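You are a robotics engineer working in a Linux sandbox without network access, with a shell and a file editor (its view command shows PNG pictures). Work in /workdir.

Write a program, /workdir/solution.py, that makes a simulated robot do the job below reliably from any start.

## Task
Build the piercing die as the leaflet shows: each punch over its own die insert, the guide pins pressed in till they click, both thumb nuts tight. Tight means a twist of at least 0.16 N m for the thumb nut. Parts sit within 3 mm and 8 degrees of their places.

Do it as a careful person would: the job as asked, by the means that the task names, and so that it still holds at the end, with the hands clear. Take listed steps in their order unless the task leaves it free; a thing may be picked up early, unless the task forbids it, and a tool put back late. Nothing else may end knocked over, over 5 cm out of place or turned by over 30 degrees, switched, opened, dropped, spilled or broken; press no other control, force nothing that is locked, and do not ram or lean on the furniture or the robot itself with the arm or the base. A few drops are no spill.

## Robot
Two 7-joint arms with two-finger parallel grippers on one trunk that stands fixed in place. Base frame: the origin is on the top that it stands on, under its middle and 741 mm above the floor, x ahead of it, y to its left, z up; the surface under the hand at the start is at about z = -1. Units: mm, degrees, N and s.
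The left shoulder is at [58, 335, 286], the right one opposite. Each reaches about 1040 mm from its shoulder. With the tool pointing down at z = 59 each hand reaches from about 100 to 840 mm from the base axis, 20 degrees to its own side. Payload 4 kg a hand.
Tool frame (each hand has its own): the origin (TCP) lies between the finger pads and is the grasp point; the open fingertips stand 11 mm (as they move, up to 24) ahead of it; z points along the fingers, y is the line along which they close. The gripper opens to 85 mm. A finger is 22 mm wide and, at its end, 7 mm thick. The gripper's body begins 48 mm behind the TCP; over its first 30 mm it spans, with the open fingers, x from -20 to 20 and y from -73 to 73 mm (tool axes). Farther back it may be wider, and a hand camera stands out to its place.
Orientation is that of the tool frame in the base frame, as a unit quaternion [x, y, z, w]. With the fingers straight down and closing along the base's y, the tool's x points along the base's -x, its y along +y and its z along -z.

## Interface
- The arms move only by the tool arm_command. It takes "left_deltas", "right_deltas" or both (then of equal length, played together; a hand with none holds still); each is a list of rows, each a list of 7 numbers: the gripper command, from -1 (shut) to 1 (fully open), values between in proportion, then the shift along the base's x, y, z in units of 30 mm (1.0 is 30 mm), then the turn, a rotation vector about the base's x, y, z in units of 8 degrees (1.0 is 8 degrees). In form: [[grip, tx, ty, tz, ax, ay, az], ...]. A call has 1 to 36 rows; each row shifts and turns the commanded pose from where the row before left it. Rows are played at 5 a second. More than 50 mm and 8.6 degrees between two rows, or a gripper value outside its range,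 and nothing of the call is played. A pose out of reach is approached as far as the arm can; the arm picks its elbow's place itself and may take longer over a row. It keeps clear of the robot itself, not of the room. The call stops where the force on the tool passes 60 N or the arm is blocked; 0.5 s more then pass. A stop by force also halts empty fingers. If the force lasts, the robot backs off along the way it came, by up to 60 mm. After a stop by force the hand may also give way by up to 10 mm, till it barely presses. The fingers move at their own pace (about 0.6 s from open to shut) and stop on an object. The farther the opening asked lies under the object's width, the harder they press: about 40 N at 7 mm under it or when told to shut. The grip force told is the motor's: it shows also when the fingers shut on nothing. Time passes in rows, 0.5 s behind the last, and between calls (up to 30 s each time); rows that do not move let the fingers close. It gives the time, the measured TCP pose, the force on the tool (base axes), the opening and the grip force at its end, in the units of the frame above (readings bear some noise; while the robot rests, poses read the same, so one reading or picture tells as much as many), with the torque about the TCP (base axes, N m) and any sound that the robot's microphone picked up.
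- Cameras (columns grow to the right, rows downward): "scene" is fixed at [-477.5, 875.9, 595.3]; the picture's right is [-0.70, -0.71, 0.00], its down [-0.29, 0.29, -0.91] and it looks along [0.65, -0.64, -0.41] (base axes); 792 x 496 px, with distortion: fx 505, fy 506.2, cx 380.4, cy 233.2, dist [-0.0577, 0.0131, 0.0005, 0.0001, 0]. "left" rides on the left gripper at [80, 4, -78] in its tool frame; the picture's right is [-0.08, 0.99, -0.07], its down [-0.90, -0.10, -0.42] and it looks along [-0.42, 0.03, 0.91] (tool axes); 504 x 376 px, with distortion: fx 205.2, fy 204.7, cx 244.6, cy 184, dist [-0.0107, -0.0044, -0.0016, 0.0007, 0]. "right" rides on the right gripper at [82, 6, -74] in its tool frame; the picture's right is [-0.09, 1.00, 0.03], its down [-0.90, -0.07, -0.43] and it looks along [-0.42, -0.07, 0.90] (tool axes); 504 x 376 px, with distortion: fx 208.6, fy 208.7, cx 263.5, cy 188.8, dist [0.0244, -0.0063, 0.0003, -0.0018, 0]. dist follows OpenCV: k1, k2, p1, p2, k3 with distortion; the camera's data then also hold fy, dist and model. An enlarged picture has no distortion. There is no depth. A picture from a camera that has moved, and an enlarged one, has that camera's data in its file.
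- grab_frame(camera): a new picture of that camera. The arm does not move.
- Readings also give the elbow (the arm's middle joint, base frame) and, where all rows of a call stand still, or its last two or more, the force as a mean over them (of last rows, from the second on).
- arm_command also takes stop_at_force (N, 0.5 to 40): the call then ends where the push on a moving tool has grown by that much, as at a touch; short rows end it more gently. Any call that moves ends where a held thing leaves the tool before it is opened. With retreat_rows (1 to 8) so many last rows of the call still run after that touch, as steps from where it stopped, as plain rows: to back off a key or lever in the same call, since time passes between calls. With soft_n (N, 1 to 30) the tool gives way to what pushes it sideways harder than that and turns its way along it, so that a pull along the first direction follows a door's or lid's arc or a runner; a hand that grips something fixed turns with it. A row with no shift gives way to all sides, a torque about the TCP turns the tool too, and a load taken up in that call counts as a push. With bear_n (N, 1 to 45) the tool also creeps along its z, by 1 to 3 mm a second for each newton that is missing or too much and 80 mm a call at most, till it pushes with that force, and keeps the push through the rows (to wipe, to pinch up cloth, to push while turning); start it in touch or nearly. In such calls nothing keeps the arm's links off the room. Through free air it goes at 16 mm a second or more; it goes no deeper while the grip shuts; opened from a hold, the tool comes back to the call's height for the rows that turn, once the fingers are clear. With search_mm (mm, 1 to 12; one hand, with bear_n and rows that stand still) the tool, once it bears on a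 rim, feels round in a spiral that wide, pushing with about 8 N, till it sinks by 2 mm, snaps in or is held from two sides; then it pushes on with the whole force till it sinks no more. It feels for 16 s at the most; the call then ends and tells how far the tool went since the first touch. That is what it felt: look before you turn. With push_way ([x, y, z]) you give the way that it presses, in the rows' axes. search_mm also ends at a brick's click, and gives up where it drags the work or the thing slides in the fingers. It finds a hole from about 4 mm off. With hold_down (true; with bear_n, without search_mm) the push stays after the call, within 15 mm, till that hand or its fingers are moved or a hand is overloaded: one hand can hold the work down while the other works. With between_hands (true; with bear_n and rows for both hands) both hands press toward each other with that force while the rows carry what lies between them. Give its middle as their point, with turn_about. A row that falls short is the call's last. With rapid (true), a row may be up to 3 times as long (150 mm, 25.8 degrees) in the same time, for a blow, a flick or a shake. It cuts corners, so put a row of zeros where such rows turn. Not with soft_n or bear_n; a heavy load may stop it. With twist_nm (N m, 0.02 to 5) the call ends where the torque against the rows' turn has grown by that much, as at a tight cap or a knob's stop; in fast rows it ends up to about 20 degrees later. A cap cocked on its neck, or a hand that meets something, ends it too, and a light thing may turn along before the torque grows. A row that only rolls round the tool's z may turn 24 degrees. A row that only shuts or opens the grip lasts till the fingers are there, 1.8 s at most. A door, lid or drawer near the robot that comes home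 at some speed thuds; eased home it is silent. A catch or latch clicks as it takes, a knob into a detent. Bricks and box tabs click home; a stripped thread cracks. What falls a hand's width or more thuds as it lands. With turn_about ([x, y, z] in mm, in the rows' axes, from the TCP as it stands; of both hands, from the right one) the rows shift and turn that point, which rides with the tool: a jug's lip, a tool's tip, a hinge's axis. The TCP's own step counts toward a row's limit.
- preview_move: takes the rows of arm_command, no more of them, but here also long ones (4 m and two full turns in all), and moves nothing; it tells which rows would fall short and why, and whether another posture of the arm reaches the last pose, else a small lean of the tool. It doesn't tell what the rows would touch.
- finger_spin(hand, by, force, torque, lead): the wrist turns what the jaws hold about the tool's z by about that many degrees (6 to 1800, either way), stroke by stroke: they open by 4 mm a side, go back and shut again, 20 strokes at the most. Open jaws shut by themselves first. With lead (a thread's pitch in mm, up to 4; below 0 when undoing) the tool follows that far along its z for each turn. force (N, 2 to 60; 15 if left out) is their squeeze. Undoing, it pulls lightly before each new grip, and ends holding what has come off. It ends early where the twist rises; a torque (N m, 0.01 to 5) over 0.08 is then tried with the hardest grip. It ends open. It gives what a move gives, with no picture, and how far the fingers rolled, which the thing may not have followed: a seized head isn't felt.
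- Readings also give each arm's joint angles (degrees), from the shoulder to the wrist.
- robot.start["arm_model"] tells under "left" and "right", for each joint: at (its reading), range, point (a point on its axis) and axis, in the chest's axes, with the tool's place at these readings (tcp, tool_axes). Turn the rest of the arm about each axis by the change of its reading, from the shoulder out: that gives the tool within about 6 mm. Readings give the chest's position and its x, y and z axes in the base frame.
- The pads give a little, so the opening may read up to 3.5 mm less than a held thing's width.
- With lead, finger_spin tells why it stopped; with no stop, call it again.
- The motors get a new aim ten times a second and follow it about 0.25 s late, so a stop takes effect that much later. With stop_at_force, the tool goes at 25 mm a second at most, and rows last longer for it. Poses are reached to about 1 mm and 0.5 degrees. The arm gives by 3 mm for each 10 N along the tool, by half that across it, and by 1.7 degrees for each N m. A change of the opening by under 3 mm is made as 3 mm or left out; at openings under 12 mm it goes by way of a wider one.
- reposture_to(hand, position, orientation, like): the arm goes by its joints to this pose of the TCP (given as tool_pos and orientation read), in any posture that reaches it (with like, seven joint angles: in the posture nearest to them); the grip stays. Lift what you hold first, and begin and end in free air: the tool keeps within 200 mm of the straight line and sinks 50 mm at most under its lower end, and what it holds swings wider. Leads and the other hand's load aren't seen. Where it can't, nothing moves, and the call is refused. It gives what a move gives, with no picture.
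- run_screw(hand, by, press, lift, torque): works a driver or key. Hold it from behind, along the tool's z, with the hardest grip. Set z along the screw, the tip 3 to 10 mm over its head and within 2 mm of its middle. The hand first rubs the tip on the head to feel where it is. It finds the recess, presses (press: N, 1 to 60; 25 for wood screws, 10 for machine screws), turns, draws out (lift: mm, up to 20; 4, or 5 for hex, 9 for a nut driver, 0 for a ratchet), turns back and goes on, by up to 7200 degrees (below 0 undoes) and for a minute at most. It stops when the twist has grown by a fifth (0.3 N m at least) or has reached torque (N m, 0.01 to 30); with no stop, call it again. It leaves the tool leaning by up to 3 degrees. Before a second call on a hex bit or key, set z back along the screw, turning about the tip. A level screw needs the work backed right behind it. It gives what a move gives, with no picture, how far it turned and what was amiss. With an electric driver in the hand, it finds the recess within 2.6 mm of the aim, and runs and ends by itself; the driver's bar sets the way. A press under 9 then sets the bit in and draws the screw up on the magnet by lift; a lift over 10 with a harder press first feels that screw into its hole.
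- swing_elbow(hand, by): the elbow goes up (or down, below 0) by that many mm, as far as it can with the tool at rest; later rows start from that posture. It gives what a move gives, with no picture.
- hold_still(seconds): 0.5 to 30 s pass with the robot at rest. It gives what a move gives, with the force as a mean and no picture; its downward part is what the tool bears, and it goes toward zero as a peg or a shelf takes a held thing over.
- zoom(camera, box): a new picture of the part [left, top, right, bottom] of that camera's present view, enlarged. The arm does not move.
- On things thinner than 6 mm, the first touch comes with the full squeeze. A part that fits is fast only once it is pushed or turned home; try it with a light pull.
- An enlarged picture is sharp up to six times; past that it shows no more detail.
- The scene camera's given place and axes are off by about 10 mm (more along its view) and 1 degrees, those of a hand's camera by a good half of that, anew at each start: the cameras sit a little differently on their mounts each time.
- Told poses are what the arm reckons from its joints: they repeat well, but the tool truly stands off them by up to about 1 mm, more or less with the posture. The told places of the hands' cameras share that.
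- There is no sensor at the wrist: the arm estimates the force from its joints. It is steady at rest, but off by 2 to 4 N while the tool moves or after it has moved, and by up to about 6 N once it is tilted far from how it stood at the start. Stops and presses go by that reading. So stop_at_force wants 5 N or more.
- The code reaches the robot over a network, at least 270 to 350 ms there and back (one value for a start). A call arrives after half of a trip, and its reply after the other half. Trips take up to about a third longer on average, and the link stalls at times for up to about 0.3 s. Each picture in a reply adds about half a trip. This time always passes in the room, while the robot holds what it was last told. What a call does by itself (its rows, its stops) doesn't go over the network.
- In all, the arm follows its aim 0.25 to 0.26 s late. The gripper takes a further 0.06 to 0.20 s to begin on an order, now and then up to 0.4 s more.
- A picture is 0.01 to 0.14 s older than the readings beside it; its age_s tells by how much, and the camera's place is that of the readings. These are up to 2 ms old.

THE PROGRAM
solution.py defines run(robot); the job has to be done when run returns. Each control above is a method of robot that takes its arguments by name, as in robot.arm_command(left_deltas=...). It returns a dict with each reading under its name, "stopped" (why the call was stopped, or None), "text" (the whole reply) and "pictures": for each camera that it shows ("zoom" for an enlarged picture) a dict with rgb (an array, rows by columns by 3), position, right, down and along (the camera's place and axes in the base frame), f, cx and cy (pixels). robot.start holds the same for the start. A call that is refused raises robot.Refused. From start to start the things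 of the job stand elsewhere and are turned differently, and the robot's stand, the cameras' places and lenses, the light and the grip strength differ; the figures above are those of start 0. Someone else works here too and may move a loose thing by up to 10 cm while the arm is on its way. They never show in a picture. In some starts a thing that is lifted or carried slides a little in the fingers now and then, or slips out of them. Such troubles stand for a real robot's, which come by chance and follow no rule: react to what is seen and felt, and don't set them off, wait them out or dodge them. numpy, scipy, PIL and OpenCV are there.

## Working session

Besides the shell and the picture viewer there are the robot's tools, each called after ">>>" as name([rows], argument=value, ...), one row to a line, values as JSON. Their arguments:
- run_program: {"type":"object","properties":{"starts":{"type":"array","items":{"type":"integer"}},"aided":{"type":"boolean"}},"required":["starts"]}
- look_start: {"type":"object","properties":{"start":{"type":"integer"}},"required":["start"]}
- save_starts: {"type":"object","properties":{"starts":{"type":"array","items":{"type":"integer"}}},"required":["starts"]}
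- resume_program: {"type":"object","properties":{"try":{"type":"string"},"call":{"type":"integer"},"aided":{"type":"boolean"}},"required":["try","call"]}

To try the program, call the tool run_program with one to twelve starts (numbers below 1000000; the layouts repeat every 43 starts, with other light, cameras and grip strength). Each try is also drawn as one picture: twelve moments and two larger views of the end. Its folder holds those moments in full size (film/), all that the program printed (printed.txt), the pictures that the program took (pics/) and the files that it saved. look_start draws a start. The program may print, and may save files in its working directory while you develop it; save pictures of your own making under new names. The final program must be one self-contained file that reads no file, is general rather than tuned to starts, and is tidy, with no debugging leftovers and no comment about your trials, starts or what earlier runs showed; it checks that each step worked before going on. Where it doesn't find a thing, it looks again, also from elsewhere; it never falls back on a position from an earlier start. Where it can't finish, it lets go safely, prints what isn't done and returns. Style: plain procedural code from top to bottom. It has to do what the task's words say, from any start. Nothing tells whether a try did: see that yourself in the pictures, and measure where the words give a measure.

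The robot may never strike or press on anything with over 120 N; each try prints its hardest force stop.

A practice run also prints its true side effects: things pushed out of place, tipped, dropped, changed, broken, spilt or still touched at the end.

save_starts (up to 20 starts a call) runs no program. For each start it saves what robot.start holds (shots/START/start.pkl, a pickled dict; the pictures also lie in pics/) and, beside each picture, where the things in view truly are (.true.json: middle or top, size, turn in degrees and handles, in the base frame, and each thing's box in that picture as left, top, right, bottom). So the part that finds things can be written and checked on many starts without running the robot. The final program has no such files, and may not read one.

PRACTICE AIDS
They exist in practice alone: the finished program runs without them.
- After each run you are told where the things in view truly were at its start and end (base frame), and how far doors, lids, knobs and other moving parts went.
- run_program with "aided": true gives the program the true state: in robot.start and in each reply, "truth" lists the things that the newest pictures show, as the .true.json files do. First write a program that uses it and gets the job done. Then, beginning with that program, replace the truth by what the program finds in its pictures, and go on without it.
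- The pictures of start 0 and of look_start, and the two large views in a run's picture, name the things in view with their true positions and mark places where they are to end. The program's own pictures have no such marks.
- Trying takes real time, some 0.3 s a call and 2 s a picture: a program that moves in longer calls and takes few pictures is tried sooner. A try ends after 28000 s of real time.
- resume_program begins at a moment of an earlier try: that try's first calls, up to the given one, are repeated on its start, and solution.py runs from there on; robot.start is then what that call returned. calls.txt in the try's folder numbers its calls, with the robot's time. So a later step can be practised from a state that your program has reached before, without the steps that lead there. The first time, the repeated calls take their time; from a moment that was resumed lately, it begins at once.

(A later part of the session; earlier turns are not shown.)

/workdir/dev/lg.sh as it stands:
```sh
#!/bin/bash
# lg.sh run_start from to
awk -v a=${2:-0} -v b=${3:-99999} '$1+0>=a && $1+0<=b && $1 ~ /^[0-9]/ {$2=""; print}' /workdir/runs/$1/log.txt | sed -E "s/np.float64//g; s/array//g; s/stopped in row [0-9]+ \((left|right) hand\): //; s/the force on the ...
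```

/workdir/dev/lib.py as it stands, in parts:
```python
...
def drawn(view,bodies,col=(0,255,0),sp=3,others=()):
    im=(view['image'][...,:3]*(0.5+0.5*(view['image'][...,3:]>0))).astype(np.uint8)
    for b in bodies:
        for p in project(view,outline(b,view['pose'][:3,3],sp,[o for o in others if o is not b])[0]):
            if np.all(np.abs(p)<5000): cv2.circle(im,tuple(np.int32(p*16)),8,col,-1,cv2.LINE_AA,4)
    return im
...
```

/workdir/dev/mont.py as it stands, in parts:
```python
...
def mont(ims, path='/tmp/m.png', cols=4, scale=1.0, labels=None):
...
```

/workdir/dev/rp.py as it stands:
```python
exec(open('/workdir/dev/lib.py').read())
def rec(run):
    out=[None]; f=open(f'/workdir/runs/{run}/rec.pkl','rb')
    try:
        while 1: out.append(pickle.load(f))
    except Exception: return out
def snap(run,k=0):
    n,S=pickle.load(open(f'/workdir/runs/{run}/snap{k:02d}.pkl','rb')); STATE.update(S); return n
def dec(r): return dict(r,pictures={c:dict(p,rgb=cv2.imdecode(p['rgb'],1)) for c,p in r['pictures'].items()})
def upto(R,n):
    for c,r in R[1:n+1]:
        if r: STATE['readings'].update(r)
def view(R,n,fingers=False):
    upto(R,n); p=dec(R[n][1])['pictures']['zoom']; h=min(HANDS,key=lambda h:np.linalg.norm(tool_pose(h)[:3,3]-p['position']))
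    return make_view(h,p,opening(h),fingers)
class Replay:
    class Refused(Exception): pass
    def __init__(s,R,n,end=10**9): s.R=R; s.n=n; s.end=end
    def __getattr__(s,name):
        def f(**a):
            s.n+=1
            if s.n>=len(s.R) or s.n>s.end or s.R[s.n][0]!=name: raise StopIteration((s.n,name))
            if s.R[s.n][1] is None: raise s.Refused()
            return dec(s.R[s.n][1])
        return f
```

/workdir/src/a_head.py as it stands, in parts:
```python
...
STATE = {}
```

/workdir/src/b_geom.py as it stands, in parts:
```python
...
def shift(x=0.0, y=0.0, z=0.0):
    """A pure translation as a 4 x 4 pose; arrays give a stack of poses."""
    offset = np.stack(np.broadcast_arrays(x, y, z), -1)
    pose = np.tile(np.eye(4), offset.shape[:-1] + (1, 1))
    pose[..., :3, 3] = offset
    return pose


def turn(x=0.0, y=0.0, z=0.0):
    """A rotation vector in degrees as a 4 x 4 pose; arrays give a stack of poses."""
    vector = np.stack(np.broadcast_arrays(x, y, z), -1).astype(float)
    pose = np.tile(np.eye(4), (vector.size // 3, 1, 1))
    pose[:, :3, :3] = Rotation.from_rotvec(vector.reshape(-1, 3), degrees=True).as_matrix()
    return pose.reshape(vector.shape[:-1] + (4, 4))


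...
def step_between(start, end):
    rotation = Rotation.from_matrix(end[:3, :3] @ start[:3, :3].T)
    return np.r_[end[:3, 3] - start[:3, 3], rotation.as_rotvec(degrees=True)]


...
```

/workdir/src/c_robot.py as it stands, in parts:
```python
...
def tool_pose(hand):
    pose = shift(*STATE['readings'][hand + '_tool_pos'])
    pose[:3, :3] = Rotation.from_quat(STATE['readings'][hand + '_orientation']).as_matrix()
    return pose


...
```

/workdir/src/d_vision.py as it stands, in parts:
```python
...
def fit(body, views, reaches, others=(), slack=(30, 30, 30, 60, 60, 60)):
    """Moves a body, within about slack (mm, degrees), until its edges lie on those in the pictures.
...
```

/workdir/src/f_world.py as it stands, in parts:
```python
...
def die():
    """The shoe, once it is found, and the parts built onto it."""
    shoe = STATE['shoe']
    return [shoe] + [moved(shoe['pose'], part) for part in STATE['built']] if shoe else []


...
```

View /tmp/m.png

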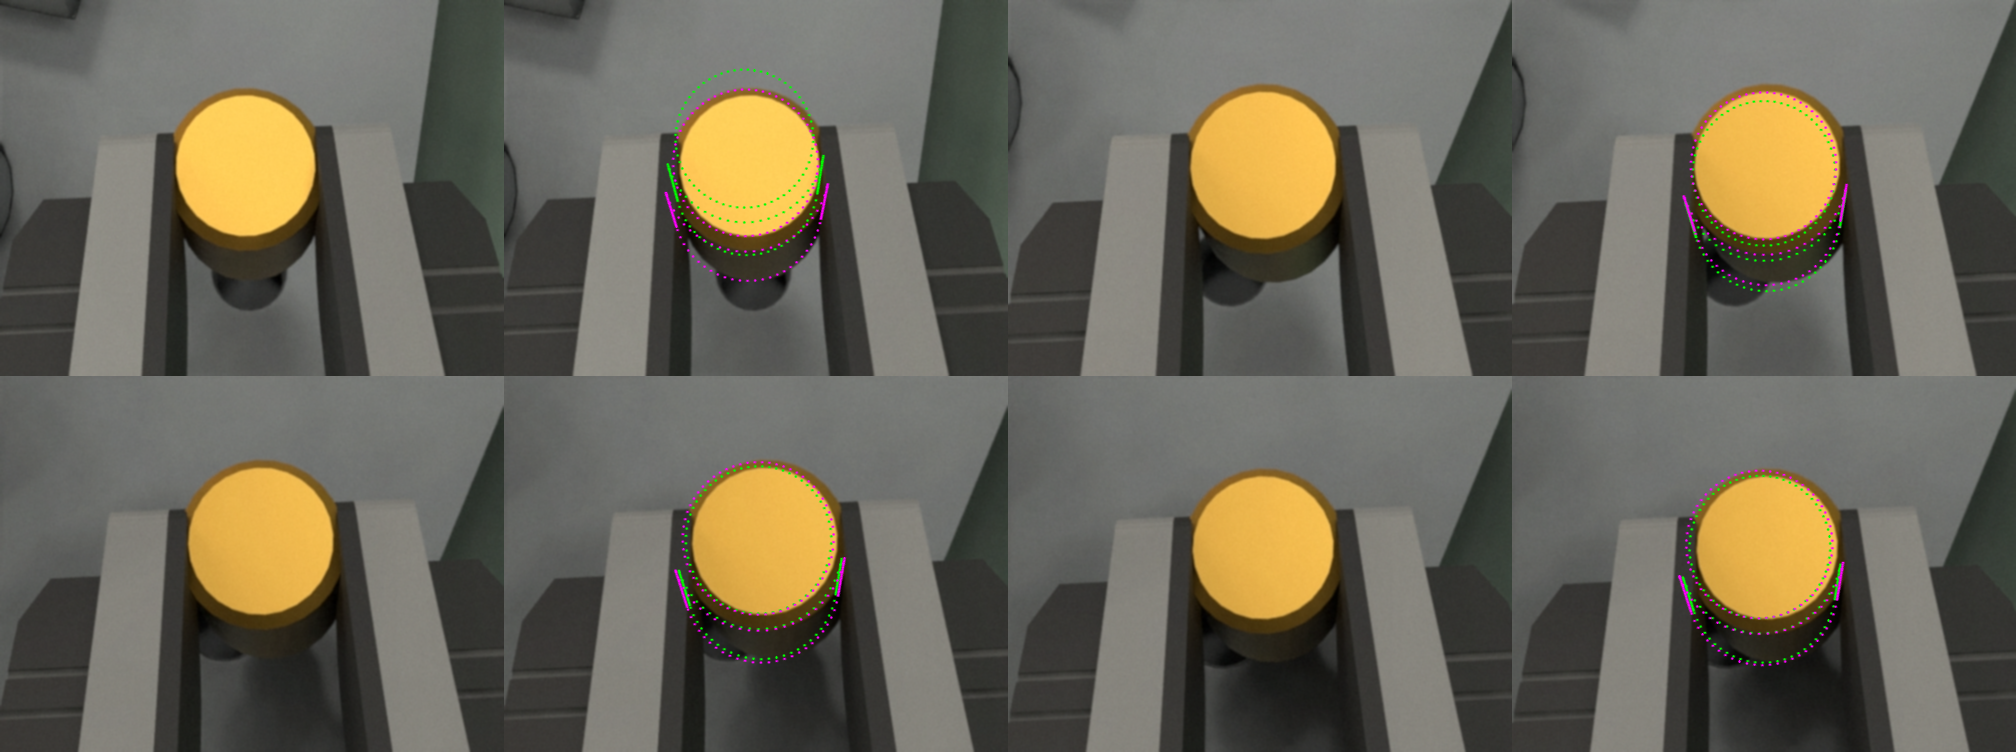

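```bash
cd /workdir && dev/lg.sh 012_start12 401 612 | grep -v "recheck\|REFUSED\|saf8\|saf6\| shoe v\|travel\|line_up\|put_down\|fit_part" | W=150 cut -c1-140 | head -90
```

```text
413 < pick_up -> <plan left c15.5 w14 gap12 grip[-2.3 -0.0 26.5 t128.0 h-0.0] target[318.2 -114.5 23.3 h-127.6]>
418 check_grip left -> True <guide pin [1.7 0.5 23.7 t127.8 h0.0] m1.06/57>
421 check_grip left -> True <guide pin [2.1 0.4 23.7 t127.8 h0.0] m1.01/57>
424 . arm {saf9} [331.4 -99.1 41.3] F [2.7 2.1 0.2] w 13.6 TOUCH
425 . arm {saf9} [331.5 -99.0 41.1] F [2.7 2.6 1.9] w 13.6 TOUCH
426 . arm {'bear_n': 10 'search_mm': 1.5} [331.4 -99.1 39.7] F [3.5 1.1 8.8] w 13.6 went: [0.2 -0.1 -1.7]
427 . arm {saf9} [331.2 -98.8 39.5] F [4.0 3.1 16.7] w 13.6
428 . arm {'bear_n': 10 'search_mm': 3} [333.2 -98.0 38.6] F [4.0 6.5 10.9] w 13.6 went: [1.9 0.7 -0.9]
429 . arm {saf9} [332.5 -98.5 38.5] F [3.6 7.3 17.3] w 13.6
451 < pick_up -> <plan left c15.7 w14 gap12 grip[-2.3 -0.0 26.5 t128.0 h-0.0] target[318.3 -114.7 23.4 h-127.5]>
456 check_grip left -> True <guide pin [-0.3 0.4 25.6 t128.3 h0.0] m1.03/64>
459 check_grip left -> True <guide pin [3.1 0.7 21.7 t129.0 h0.1] m1.00/58>
462 check_grip left -> True <guide pin [2.7 0.5 21.6 t129.1 h0.1] m1.05/57>
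465 . arm {saf9} [329.3 -101.9 44.0] F [3.1 3.6 2.2] w 13.6 TOUCH
466 . arm {saf9} [329.5 -101.9 43.9] F [2.9 3.3 1.8] w 13.6 TOUCH
467 . arm {'bear_n': 10 'search_mm': 1.5} [329.9 -100.1 38.4] F [3.6 2.7 2.2] w 13.6 went: [0.2 2.0 -5.7] SANK
468 . arm {saf9} [330.0 -100.0 38.2] F [3.1 2.8 2.0] w 13.6 TOUCH
469 . arm {saf9} [330.1 -99.8 38.1] F [2.6 2.7 2.2] w 13.6 TOUCH
470 . arm {'bear_n': 10 'search_mm': 3} [330.2 -97.6 37.6] F [9.4 -2.1 9.0] w 14.0 went: [0.1 2.3 -0.7]
471 . arm {saf9} [330.4 -97.7 37.6] F [3.3 3.5 2.9] w 14.0 TOUCH
472 . arm {saf9} [330.5 -97.6 37.5] F [3.0 5.4 10.9] w 14.0
475 check_grip left -> True <guide pin [4.8 0.1 19.9 t130.2 h0.0] m1.02/57>
478 check_grip left -> True <guide pin [4.8 0.4 20.0 t130.2 h0.1] m0.96/54>
481 . arm {saf9} [330.1 -100.1 38.0] F [1.9 3.5 2.5] w 13.6 TOUCH
482 . arm {saf9} [330.1 -100.1 38.0] F [1.6 2.8 2.6] w 13.6 TOUCH
483 . arm {'bear_n': 10 'search_mm': 1.5} [329.9 -99.6 38.0] F [2.2 1.3 8.8] w 13.6 went: [-0.3 0.4 0.0]
484 . arm {saf9} [330.2 -99.8 38.0] F [1.8 1.0 0.8] w 13.6 TOUCH
485 . arm {saf9} [330.0 -99.8 38.1] F [2.0 0.8 0.7] w 13.6 TOUCH
486 . arm {'bear_n': 10 'search_mm': 3} [330.3 -100.8 37.9] F [7.3 -0.1 10.7] w 13.6 went: [0.2 -1.2 0.2]
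487 . arm {saf9} [330.4 -100.7 37.8] F [1.9 3.5 2.8] w 13.6 TOUCH
488 . arm {saf9} [330.5 -100.7 37.8] F [1.6 3.7 3.0] w 13.6 TOUCH
491 check_grip left -> True <guide pin [4.3 0.7 20.9 t128.8 h0.1] m1.09/52>
494 check_grip left -> True <guide pin [5.1 0.4 21.8 t136.6 h0.1] m1.09/82>
497 check_grip left -> True <guide pin [5.1 0.2 21.8 t136.5 h0.1] m1.05/76>
500 . arm {saf9} [330.2 -99.6 43.8] F [2.5 3.8 1.8] w 13.6 TOUCH
501 . arm {saf9} [330.4 -99.7 43.7] F [2.8 3.8 1.9] w 13.6 TOUCH
502 . arm {'bear_n': 10 'search_mm': 1.5} [328.7 -100.5 43.0] F [0.5 3.0 8.6] w 13.6 went: [-1.5 -0.7 -0.9]
503 . arm {saf9} [328.1 -100.8 41.7] F [1.4 2.2 0.6] w 13.6 TOUCH
504 . arm {saf9} [328.2 -101.0 41.6] F [1.8 1.3 1.4] w 13.6 TOUCH
505 . arm {'bear_n': 10 'search_mm': 3} [326.6 -102.1 39.2] F [2.8 2.7 2.0] w 13.6 went: [-1.5 -1.5 -2.7] SANK
506 . arm {saf9} [326.7 -102.1 39.1] F [2.5 2.9 1.9] w 13.6 TOUCH
507 . arm {saf9} [326.7 -102.1 39.1] F [2.1 3.2 1.9] w 13.6 TOUCH
512 check_grip left -> True <guide pin [5.5 -0.2 22.9 t138.4 h0.0] m1.00/76>
528 < pick_up -> <plan left c15.5 w14 gap12 grip[-2.3 -0.0 26.5 t128.0 h-0.0] target[318.4 -114.5 23.5 h-142.3]>
533 check_grip left -> True <guide pin [2.0 0.4 23.2 t128.1 h0.0] m1.06/55>
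536 check_grip left -> True <guide pin [1.5 0.4 23.0 t128.3 h0.0] m1.05/52>
539 . arm {saf9} [333.9 -102.9 44.9] F [2.9 3.0 2.7] w 13.6 TOUCH
540 . arm {saf9} [334.3 -103.0 41.5] F [2.0 3.4 1.7] w 13.6 TOUCH
541 . arm {saf9} [334.4 -102.9 41.1] F [2.0 3.6 3.4] w 13.6 TOUCH
542 . arm {'bear_n': 10 'search_mm': 1.5} [334.0 -102.9 39.8] F [3.9 2.0 9.5] w 13.6 went: [-0.2 0.4 -1.5]
543 . arm {saf9} [334.2 -103.0 39.8] F [3.0 0.8 2.3] w 13.6 TOUCH
544 . arm {saf9} [334.2 -102.9 39.8] F [3.1 0.7 2.2] w 13.6 TOUCH
545 . arm {'bear_n': 10 'search_mm': 3} [335.2 -104.3 37.6] F [-3.1 4.3 10.8] w 13.6 went: [1.1 -1.6 -2.2]
546 . arm {saf9} [335.4 -104.6 37.6] F [-2.9 4.7 15.8] w 13.6
550 seen_in_place (guide pin (-39 -42 3) 0) 7.8 -> <guide pin [-39.0 -41.9 10.5 t1.5 h-0.0] m0.59/112> TRUE
550 > press <guide pin [-39.0 -41.9 10.5 t1.5 h-0.0] m0.59/112> 35
557 . arm {saf7} [318.3 -115.9 58.4] F [-0.3 -0.5 0.2] w 0.0
558 . arm {'bear_n': 17.5} [318.9 -116.2 58.4] F [-2.0 3.8 17.8] w 0.0
559 . arm {'bear_n': 35} [319.3 -116.6 53.3] F [-0.6 -0.7 0.4] w 0.0 heard: snap the force on the tool passed its limit at 60 N (the reading
563 seen_in_place (guide pin (-39 -42 3) 0) 7.8 -> <guide pin [-39.0 -42.0 3.7 t0.3 h0.0] m0.92/118> TRUE
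563 > do_step (guide pin (39 -42 3) 0)
575 < pick_up -> <plan right c16.2 w14 gap12 grip[-2.0 -0.0 27.8 t142.0 h-0.0] target[245.7 -145.4 23.1 h37.7]>
579 check_grip right -> True <guide pin [-2.8 -0.3 27.6 t142.1 h-0.0] m0.98/102>
582 check_grip right -> True <guide pin [-1.9 -0.3 28.0 t142.1 h-0.0] m1.00/102>
585 . arm {saf9} [262.6 -134.1 44.7] F [0.1 0.8 6.2] w 14.0
589 seen_in_place (guide pin (39 -42 3) 0) 7.2 -> <guide pin [39.0 -41.8 10.3 t3.0 h0.0] m0.98/142> TRUE [-1. -0. 7.] t4
589 > press <guide pin [39.0 -41.8 10.3 t3.0 h0.0] m0.98/142> 35
597 . arm {saf7} [246.3 -146.9 60.4] F [-0.2 0.2 2.7] w 0.0
598 . arm {'bear_n': 17.5} [245.2 -146.8 53.7] F [-2.6 4.4 15.5] w 0.0 heard: snap
599 . arm {'bear_n': 35} [245.0 -146.7 53.5] F [-5.7 10.5 34.7] w 0.0
603 seen_in_place (guide pin (39 -42 3) 0) 7.2 -> <guide pin [39.0 -42.1 4.1 t0.5 h-0.0] m1.02/115> TRUE [-0. 1. 0.] t0
603 > press <guide pin [39.0 -42.1 4.1 t0.5 h-0.0] m1.02/115> 45
606 seen_in_place (guide pin (39 -42 3) 0) 7.2 -> <guide pin [39.0 -42.0 4.1 t0.4 h-0.0] m0.97/115> TRUE [-0. 1. 0.] t0
606 > press <guide pin [39.0 -42.0 4.1 t0.4 h-0.0] m0.97/115> 45
609 seen_in_place (guide pin (39 -42 3) 0) 7.2 -> <guide pin [39.0 -42.0 4.0 t0.4 h-0.0] m0.99/115> TRUE [-0. 1. 0.] t0
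609 > do_step (spacer (-78 0 8) 89)
```

```bash
cd /workdir && cat > /tmp/a.py <<'E'
exec(open('/workdir/dev/rp.py').read())
R=rec('012_start12'); snap('012_start12',3)
ims=[]
for n in (352,355,363,579,550,563):
    v=view(R,n,True); ims.append(v['image'][...,:3].copy()); print(n,v['f'],v['centre'],v['width'])
mont(ims,cols=3,scale=1.3)
E
python /tmp/a.py
```

```text
352 1126.4312998692749 [240.7 186.3] 44.4
355 1282.6911302774283 [ 205.4 -210.4] 26.4
363 1301.5983696802073 [ 239.  -213.5] 14.0
579 1094.8592849841605 [251.2 -18.3] 14.0
550 1341.2135379526972 [ 197.3 -266.8] 21.6
563 1341.2135379526972 [227.  -90.6] 60.4
```

View /tmp/m.png

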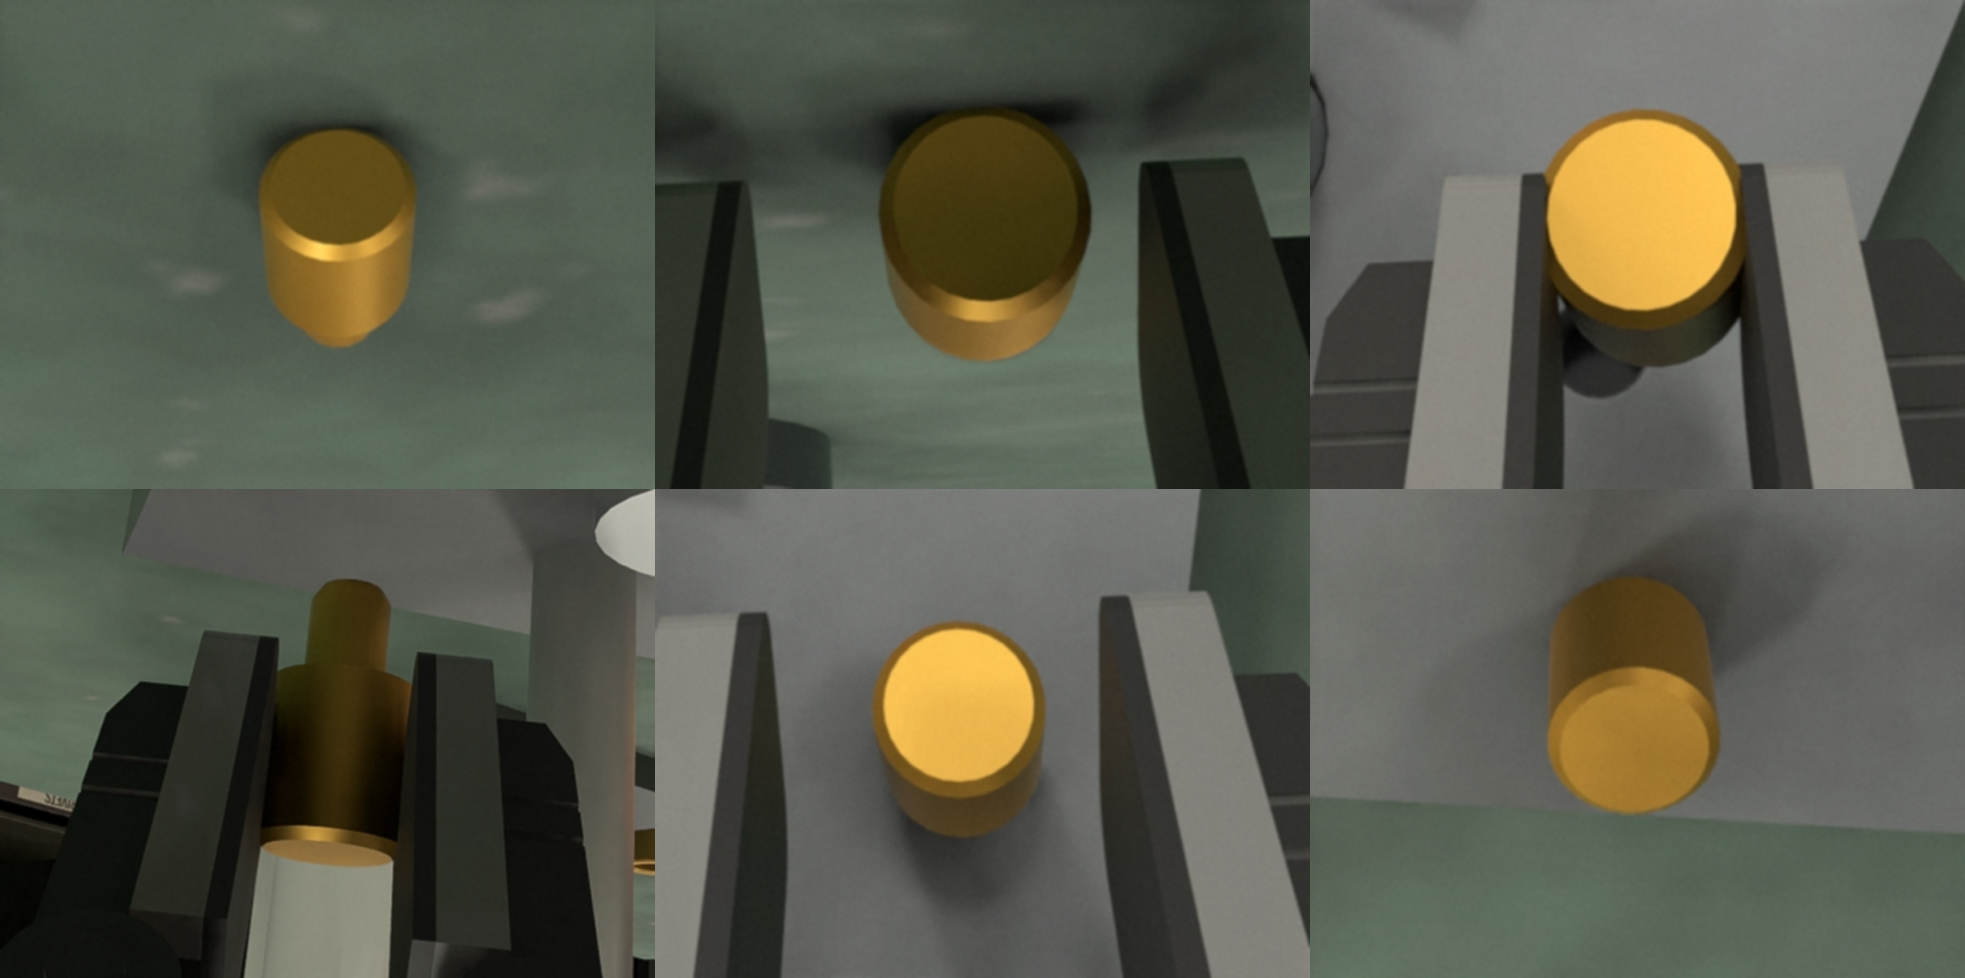

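```bash
cd /workdir && dev/lg.sh 012_start12 609 830 | grep -v "recheck\|REFUSED\|saf8\| shoe v\|put_down\|fit_part" | cut -c1-150 | head -80
```

```text
609 seen_in_place (guide pin (39 -42 3) 0) 7.2 -> <guide pin [39.0 -42.0 4.0 t0.4 h-0.0] m0.99/115> TRUE [-0. 1. 0.] t0
609 > do_step (spacer (-78 0 8) 89)
621 < pick_up -> <plan right c5.0 w24 gap12 grip[1.0 -0.0 21.8 t155.0 h0.0] target[370.2 -139.6 24.6 h37.6]>
625 check_grip right -> True <spacer [1.1 -0.1 21.6 t155.0 h0.0] m0.92/159>
628 check_grip right -> True <spacer [1.2 -0.3 21.7 t155.0 h0.0] m0.91/159>
631 . arm {saf9} [377.5 -133.8 62.6] F [1.6 2.0 0.5] w 22.0
632 . arm {saf9} [377.6 -133.7 42.2] F [2.0 1.0 2.2] w 22.0
636 seen_in_place (spacer (-78 0 8) 89) 0.8 -> <spacer [-78.0 -0.0 8.5 t0.2 h-0.0] m0.90/196> TRUE [1. 0. 0.] t0
636 > do_step (spacer (78 0 8) 89)
648 < pick_up -> <plan left c5.3 w24 gap12 grip[0.0 -0.0 20.0 t180.0 h-0.0] target[227.0 -199.2 39.6 h-67.2]>
652 check_grip left -> True <spacer [-1.7 0.2 19.3 t179.9 h0.0] m0.82/168>
655 check_grip left -> True <spacer [-1.8 -0.3 19.2 t180.0 h0.0] m0.83/169>
658 . arm {saf9} [227.2 -200.7 62.4] F [0.4 1.1 -0.1] w 22.4
659 . arm {saf9} [227.2 -200.4 55.7] F [0.4 1.0 0.1] w 22.4
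663 seen_in_place (spacer (78 0 8) 89) 14.7 -> <spacer [77.9 0.0 8.1 t0.2 h-0.0] m0.87/193> TRUE [0. 0. 0.] t0
663 > do_step (stripper plate (0 0 20) 89)
675 < pick_up -> <plan right c4.3 w38 gap12 grip[-0.0 0.0 16.5 t168.0 h180.0] target[298.3 -169.1 36.8 h-157.4]>
679 check_grip right -> True <stripper plate [-0.5 -0.2 15.4 t167.9 h-179.9] m0.86/700>
682 check_grip right -> True <stripper plate [-0.7 -0.2 15.7 t167.9 h-179.9] m0.85/698>
685 . arm {saf9} [302.9 -167.7 54.3] F [1.1 0.3 -2.3] w 38.0
686 . arm {saf9} [303.1 -167.7 49.8] F [1.1 0.5 -2.7] w 38.0
690 seen_in_place (stripper plate (0 0 20) 89) 1.1 -> <stripper plate [-0.1 0.1 20.5 t0.3 h-0.0] m0.89/742> TRUE [0. 0. 0.] t0
690 > do_step (spring (-78 0 36.5) 89)
701 < pick_up -> <plan left c4.6 w27 gap12 grip[1.4 -0.0 24.2 t168.0 h-0.0] target[371.3 -138.7 50.3 h-52.2]>
704 check_grip left -> True <spring [1.4 -0.1 22.9 t165.6 h0.0] m0.90/184>
707 check_grip left -> True <spring [1.5 -0.2 23.2 t165.7 h0.0] m0.89/184>
710 . arm {saf9} [372.8 -142.6 73.5] F [-0.7 2.1 6.4] w 24.8
714 seen_in_place (spring (-78 0 36.5) 89) 0.1 -> <spring [-78.1 0.0 36.3 t0.2 h0.0] m0.82/229> TRUE [ 0. 1. -0.] t0
714 > do_step (spring (78 0 36.5) 89)
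725 < pick_up -> <plan left c2.6 w27 gap12 grip[1.4 -0.0 24.2 t168.0 h-0.0] target[226.1 -199.2 50.6 h-52.3]>
729 check_grip left -> True <spring [0.2 -0.1 24.1 t165.6 h-0.0] m0.90/198>
732 check_grip left -> True <spring [0.7 -0.1 24.5 t165.6 h-0.0] m0.91/193>
735 . arm {saf9} [229.9 -203.8 74.6] F [-1.1 1.5 6.8] w 26.4
739 seen_in_place (spring (78 0 36.5) 89) 0.1 -> <spring [78.0 0.1 36.5 t0.1 h0.0] m0.83/229> TRUE [ 0. 0. -0.] t0
739 > do_step (holder plate (0 0 54) 89)
751 < pick_up -> <plan right c4.1 w38 gap12 grip[-0.0 -0.0 16.5 t155.0 h180.0] target[298.4 -169.1 68.2 h-157.3]>
755 check_grip right -> True <holder plate [-0.1 -0.4 15.9 t154.8 h-179.7] m0.92/643>
756 < line_up -> False
758 check_grip right -> True <holder plate [-0.1 -0.5 15.9 t154.8 h-179.7] m0.92/643>
759 < line_up -> False
761 check_grip right -> True <holder plate [-0.0 -0.5 15.9 t154.8 h-179.7] m0.92/645>
762 < line_up -> False
767 check_grip right -> True <holder plate [-0.2 -0.3 16.0 t154.8 h-179.9] m0.94/643>
769 . arm {saf6} [318.4 -468.8 31.6] F [-0.3 -1.1 -1.7] w 38.0 TOUCH
770 . arm {saf6} [318.5 -468.8 31.6] F [-0.5 -0.6 1.2] w 38.0
780 < pick_up -> <plan right c4.0 w38 gap12 grip[-0.0 -0.0 16.5 t155.0 h180.0] target[298.4 -169.1 68.2 h-157.3]>
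784 check_grip right -> True <holder plate [-0.3 0.1 16.2 t154.9 h-179.8] m0.92/648>
785 < line_up -> False
787 check_grip right -> True <holder plate [-0.1 -0.0 16.2 t155.0 h-179.8] m0.92/648>
788 < line_up -> False
790 check_grip right -> True <holder plate [-0.0 -0.0 16.3 t155.0 h-179.8] m0.93/648>
791 < line_up -> False
796 check_grip right -> True <holder plate [-0.0 -0.2 16.4 t155.1 h-179.9] m0.94/645>
798 . arm {saf6} [318.3 -469.3 32.1] F [1.6 0.6 -2.8] w 38.0 TOUCH
799 . arm {saf6} [318.3 -469.3 32.1] F [1.0 0.7 1.7] w 38.0
809 < pick_up -> <plan right c4.0 w38 gap12 grip[-0.0 -0.0 16.5 t155.0 h180.0] target[298.4 -169.1 68.2 h-157.3]>
813 check_grip right -> True <holder plate [-0.1 -0.3 16.3 t155.0 h-179.8] m0.92/645>
814 < line_up -> False
816 check_grip right -> True <holder plate [0.2 -0.1 16.3 t155.0 h-179.9] m0.92/645>
817 < line_up -> False
819 check_grip right -> True <holder plate [0.2 -0.1 16.3 t155.0 h-179.9] m0.93/648>
820 < line_up -> False
825 check_grip right -> True <holder plate [-0.2 -0.1 16.2 t154.9 h-180.0] m0.95/648>
827 . arm {saf6} [318.6 -469.5 32.2] F [1.1 -0.4 -0.4] w 38.0 TOUCH
828 . arm {saf6} [318.8 -469.4 32.2] F [1.5 -0.8 -1.7] w 38.0 TOUCH
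```

```bash
cd /workdir && cat > /tmp/a.py <<'E'
exec(open('/workdir/dev/rp.py').read())
R=rec('012_start12'); snap('012_start12',10)
ims=[]
for n in (680,683,756,759):
    v=view(R,n); h=v['hand']
    if n<700: held=dict(kind='stripper plate',pose=tool_pose(h)@shift(-.5,0,15.5)@turn(y=-168)); 
    else: held=dict(kind='holder plate',pose=tool_pose(h)@shift(0,0,16)@turn(y=-155))
    if held['pose'][2,2]<0.99: held['pose']=tool_pose(h)@shift(0,0,16)@turn(y=168 if n<700 else 155)
    s=fit(STATE['shoe'],[v],(3,2,1.5,1,.7),die()[1:]+[held],(5,5,1,.01,.01,3)); print(n,s['match'],s['length'],step_between(STATE['shoe']['pose'],s['pose']))
    ims.append(drawn(v,[s],others=die()[1:]+[held]))
mont(ims,cols=4)
E
python /tmp/a.py
```

```text
680 0.9529487222124566 556.1171921713726 [ 1.09  0.41 -0.52  0.   -0.    0.08]
683 0.9191519440904421 581.5604624014354 [ 1.01  0.16 -0.65  0.   -0.    0.1 ]
756 0.8730217839646621 159.92912716039476 [ 1.34  0.46 -0.33  0.    0.    0.04]
759 0.8734924261001294 170.83338583042166 [ 1.07  0.36 -0.27  0.    0.   -0.01]
```

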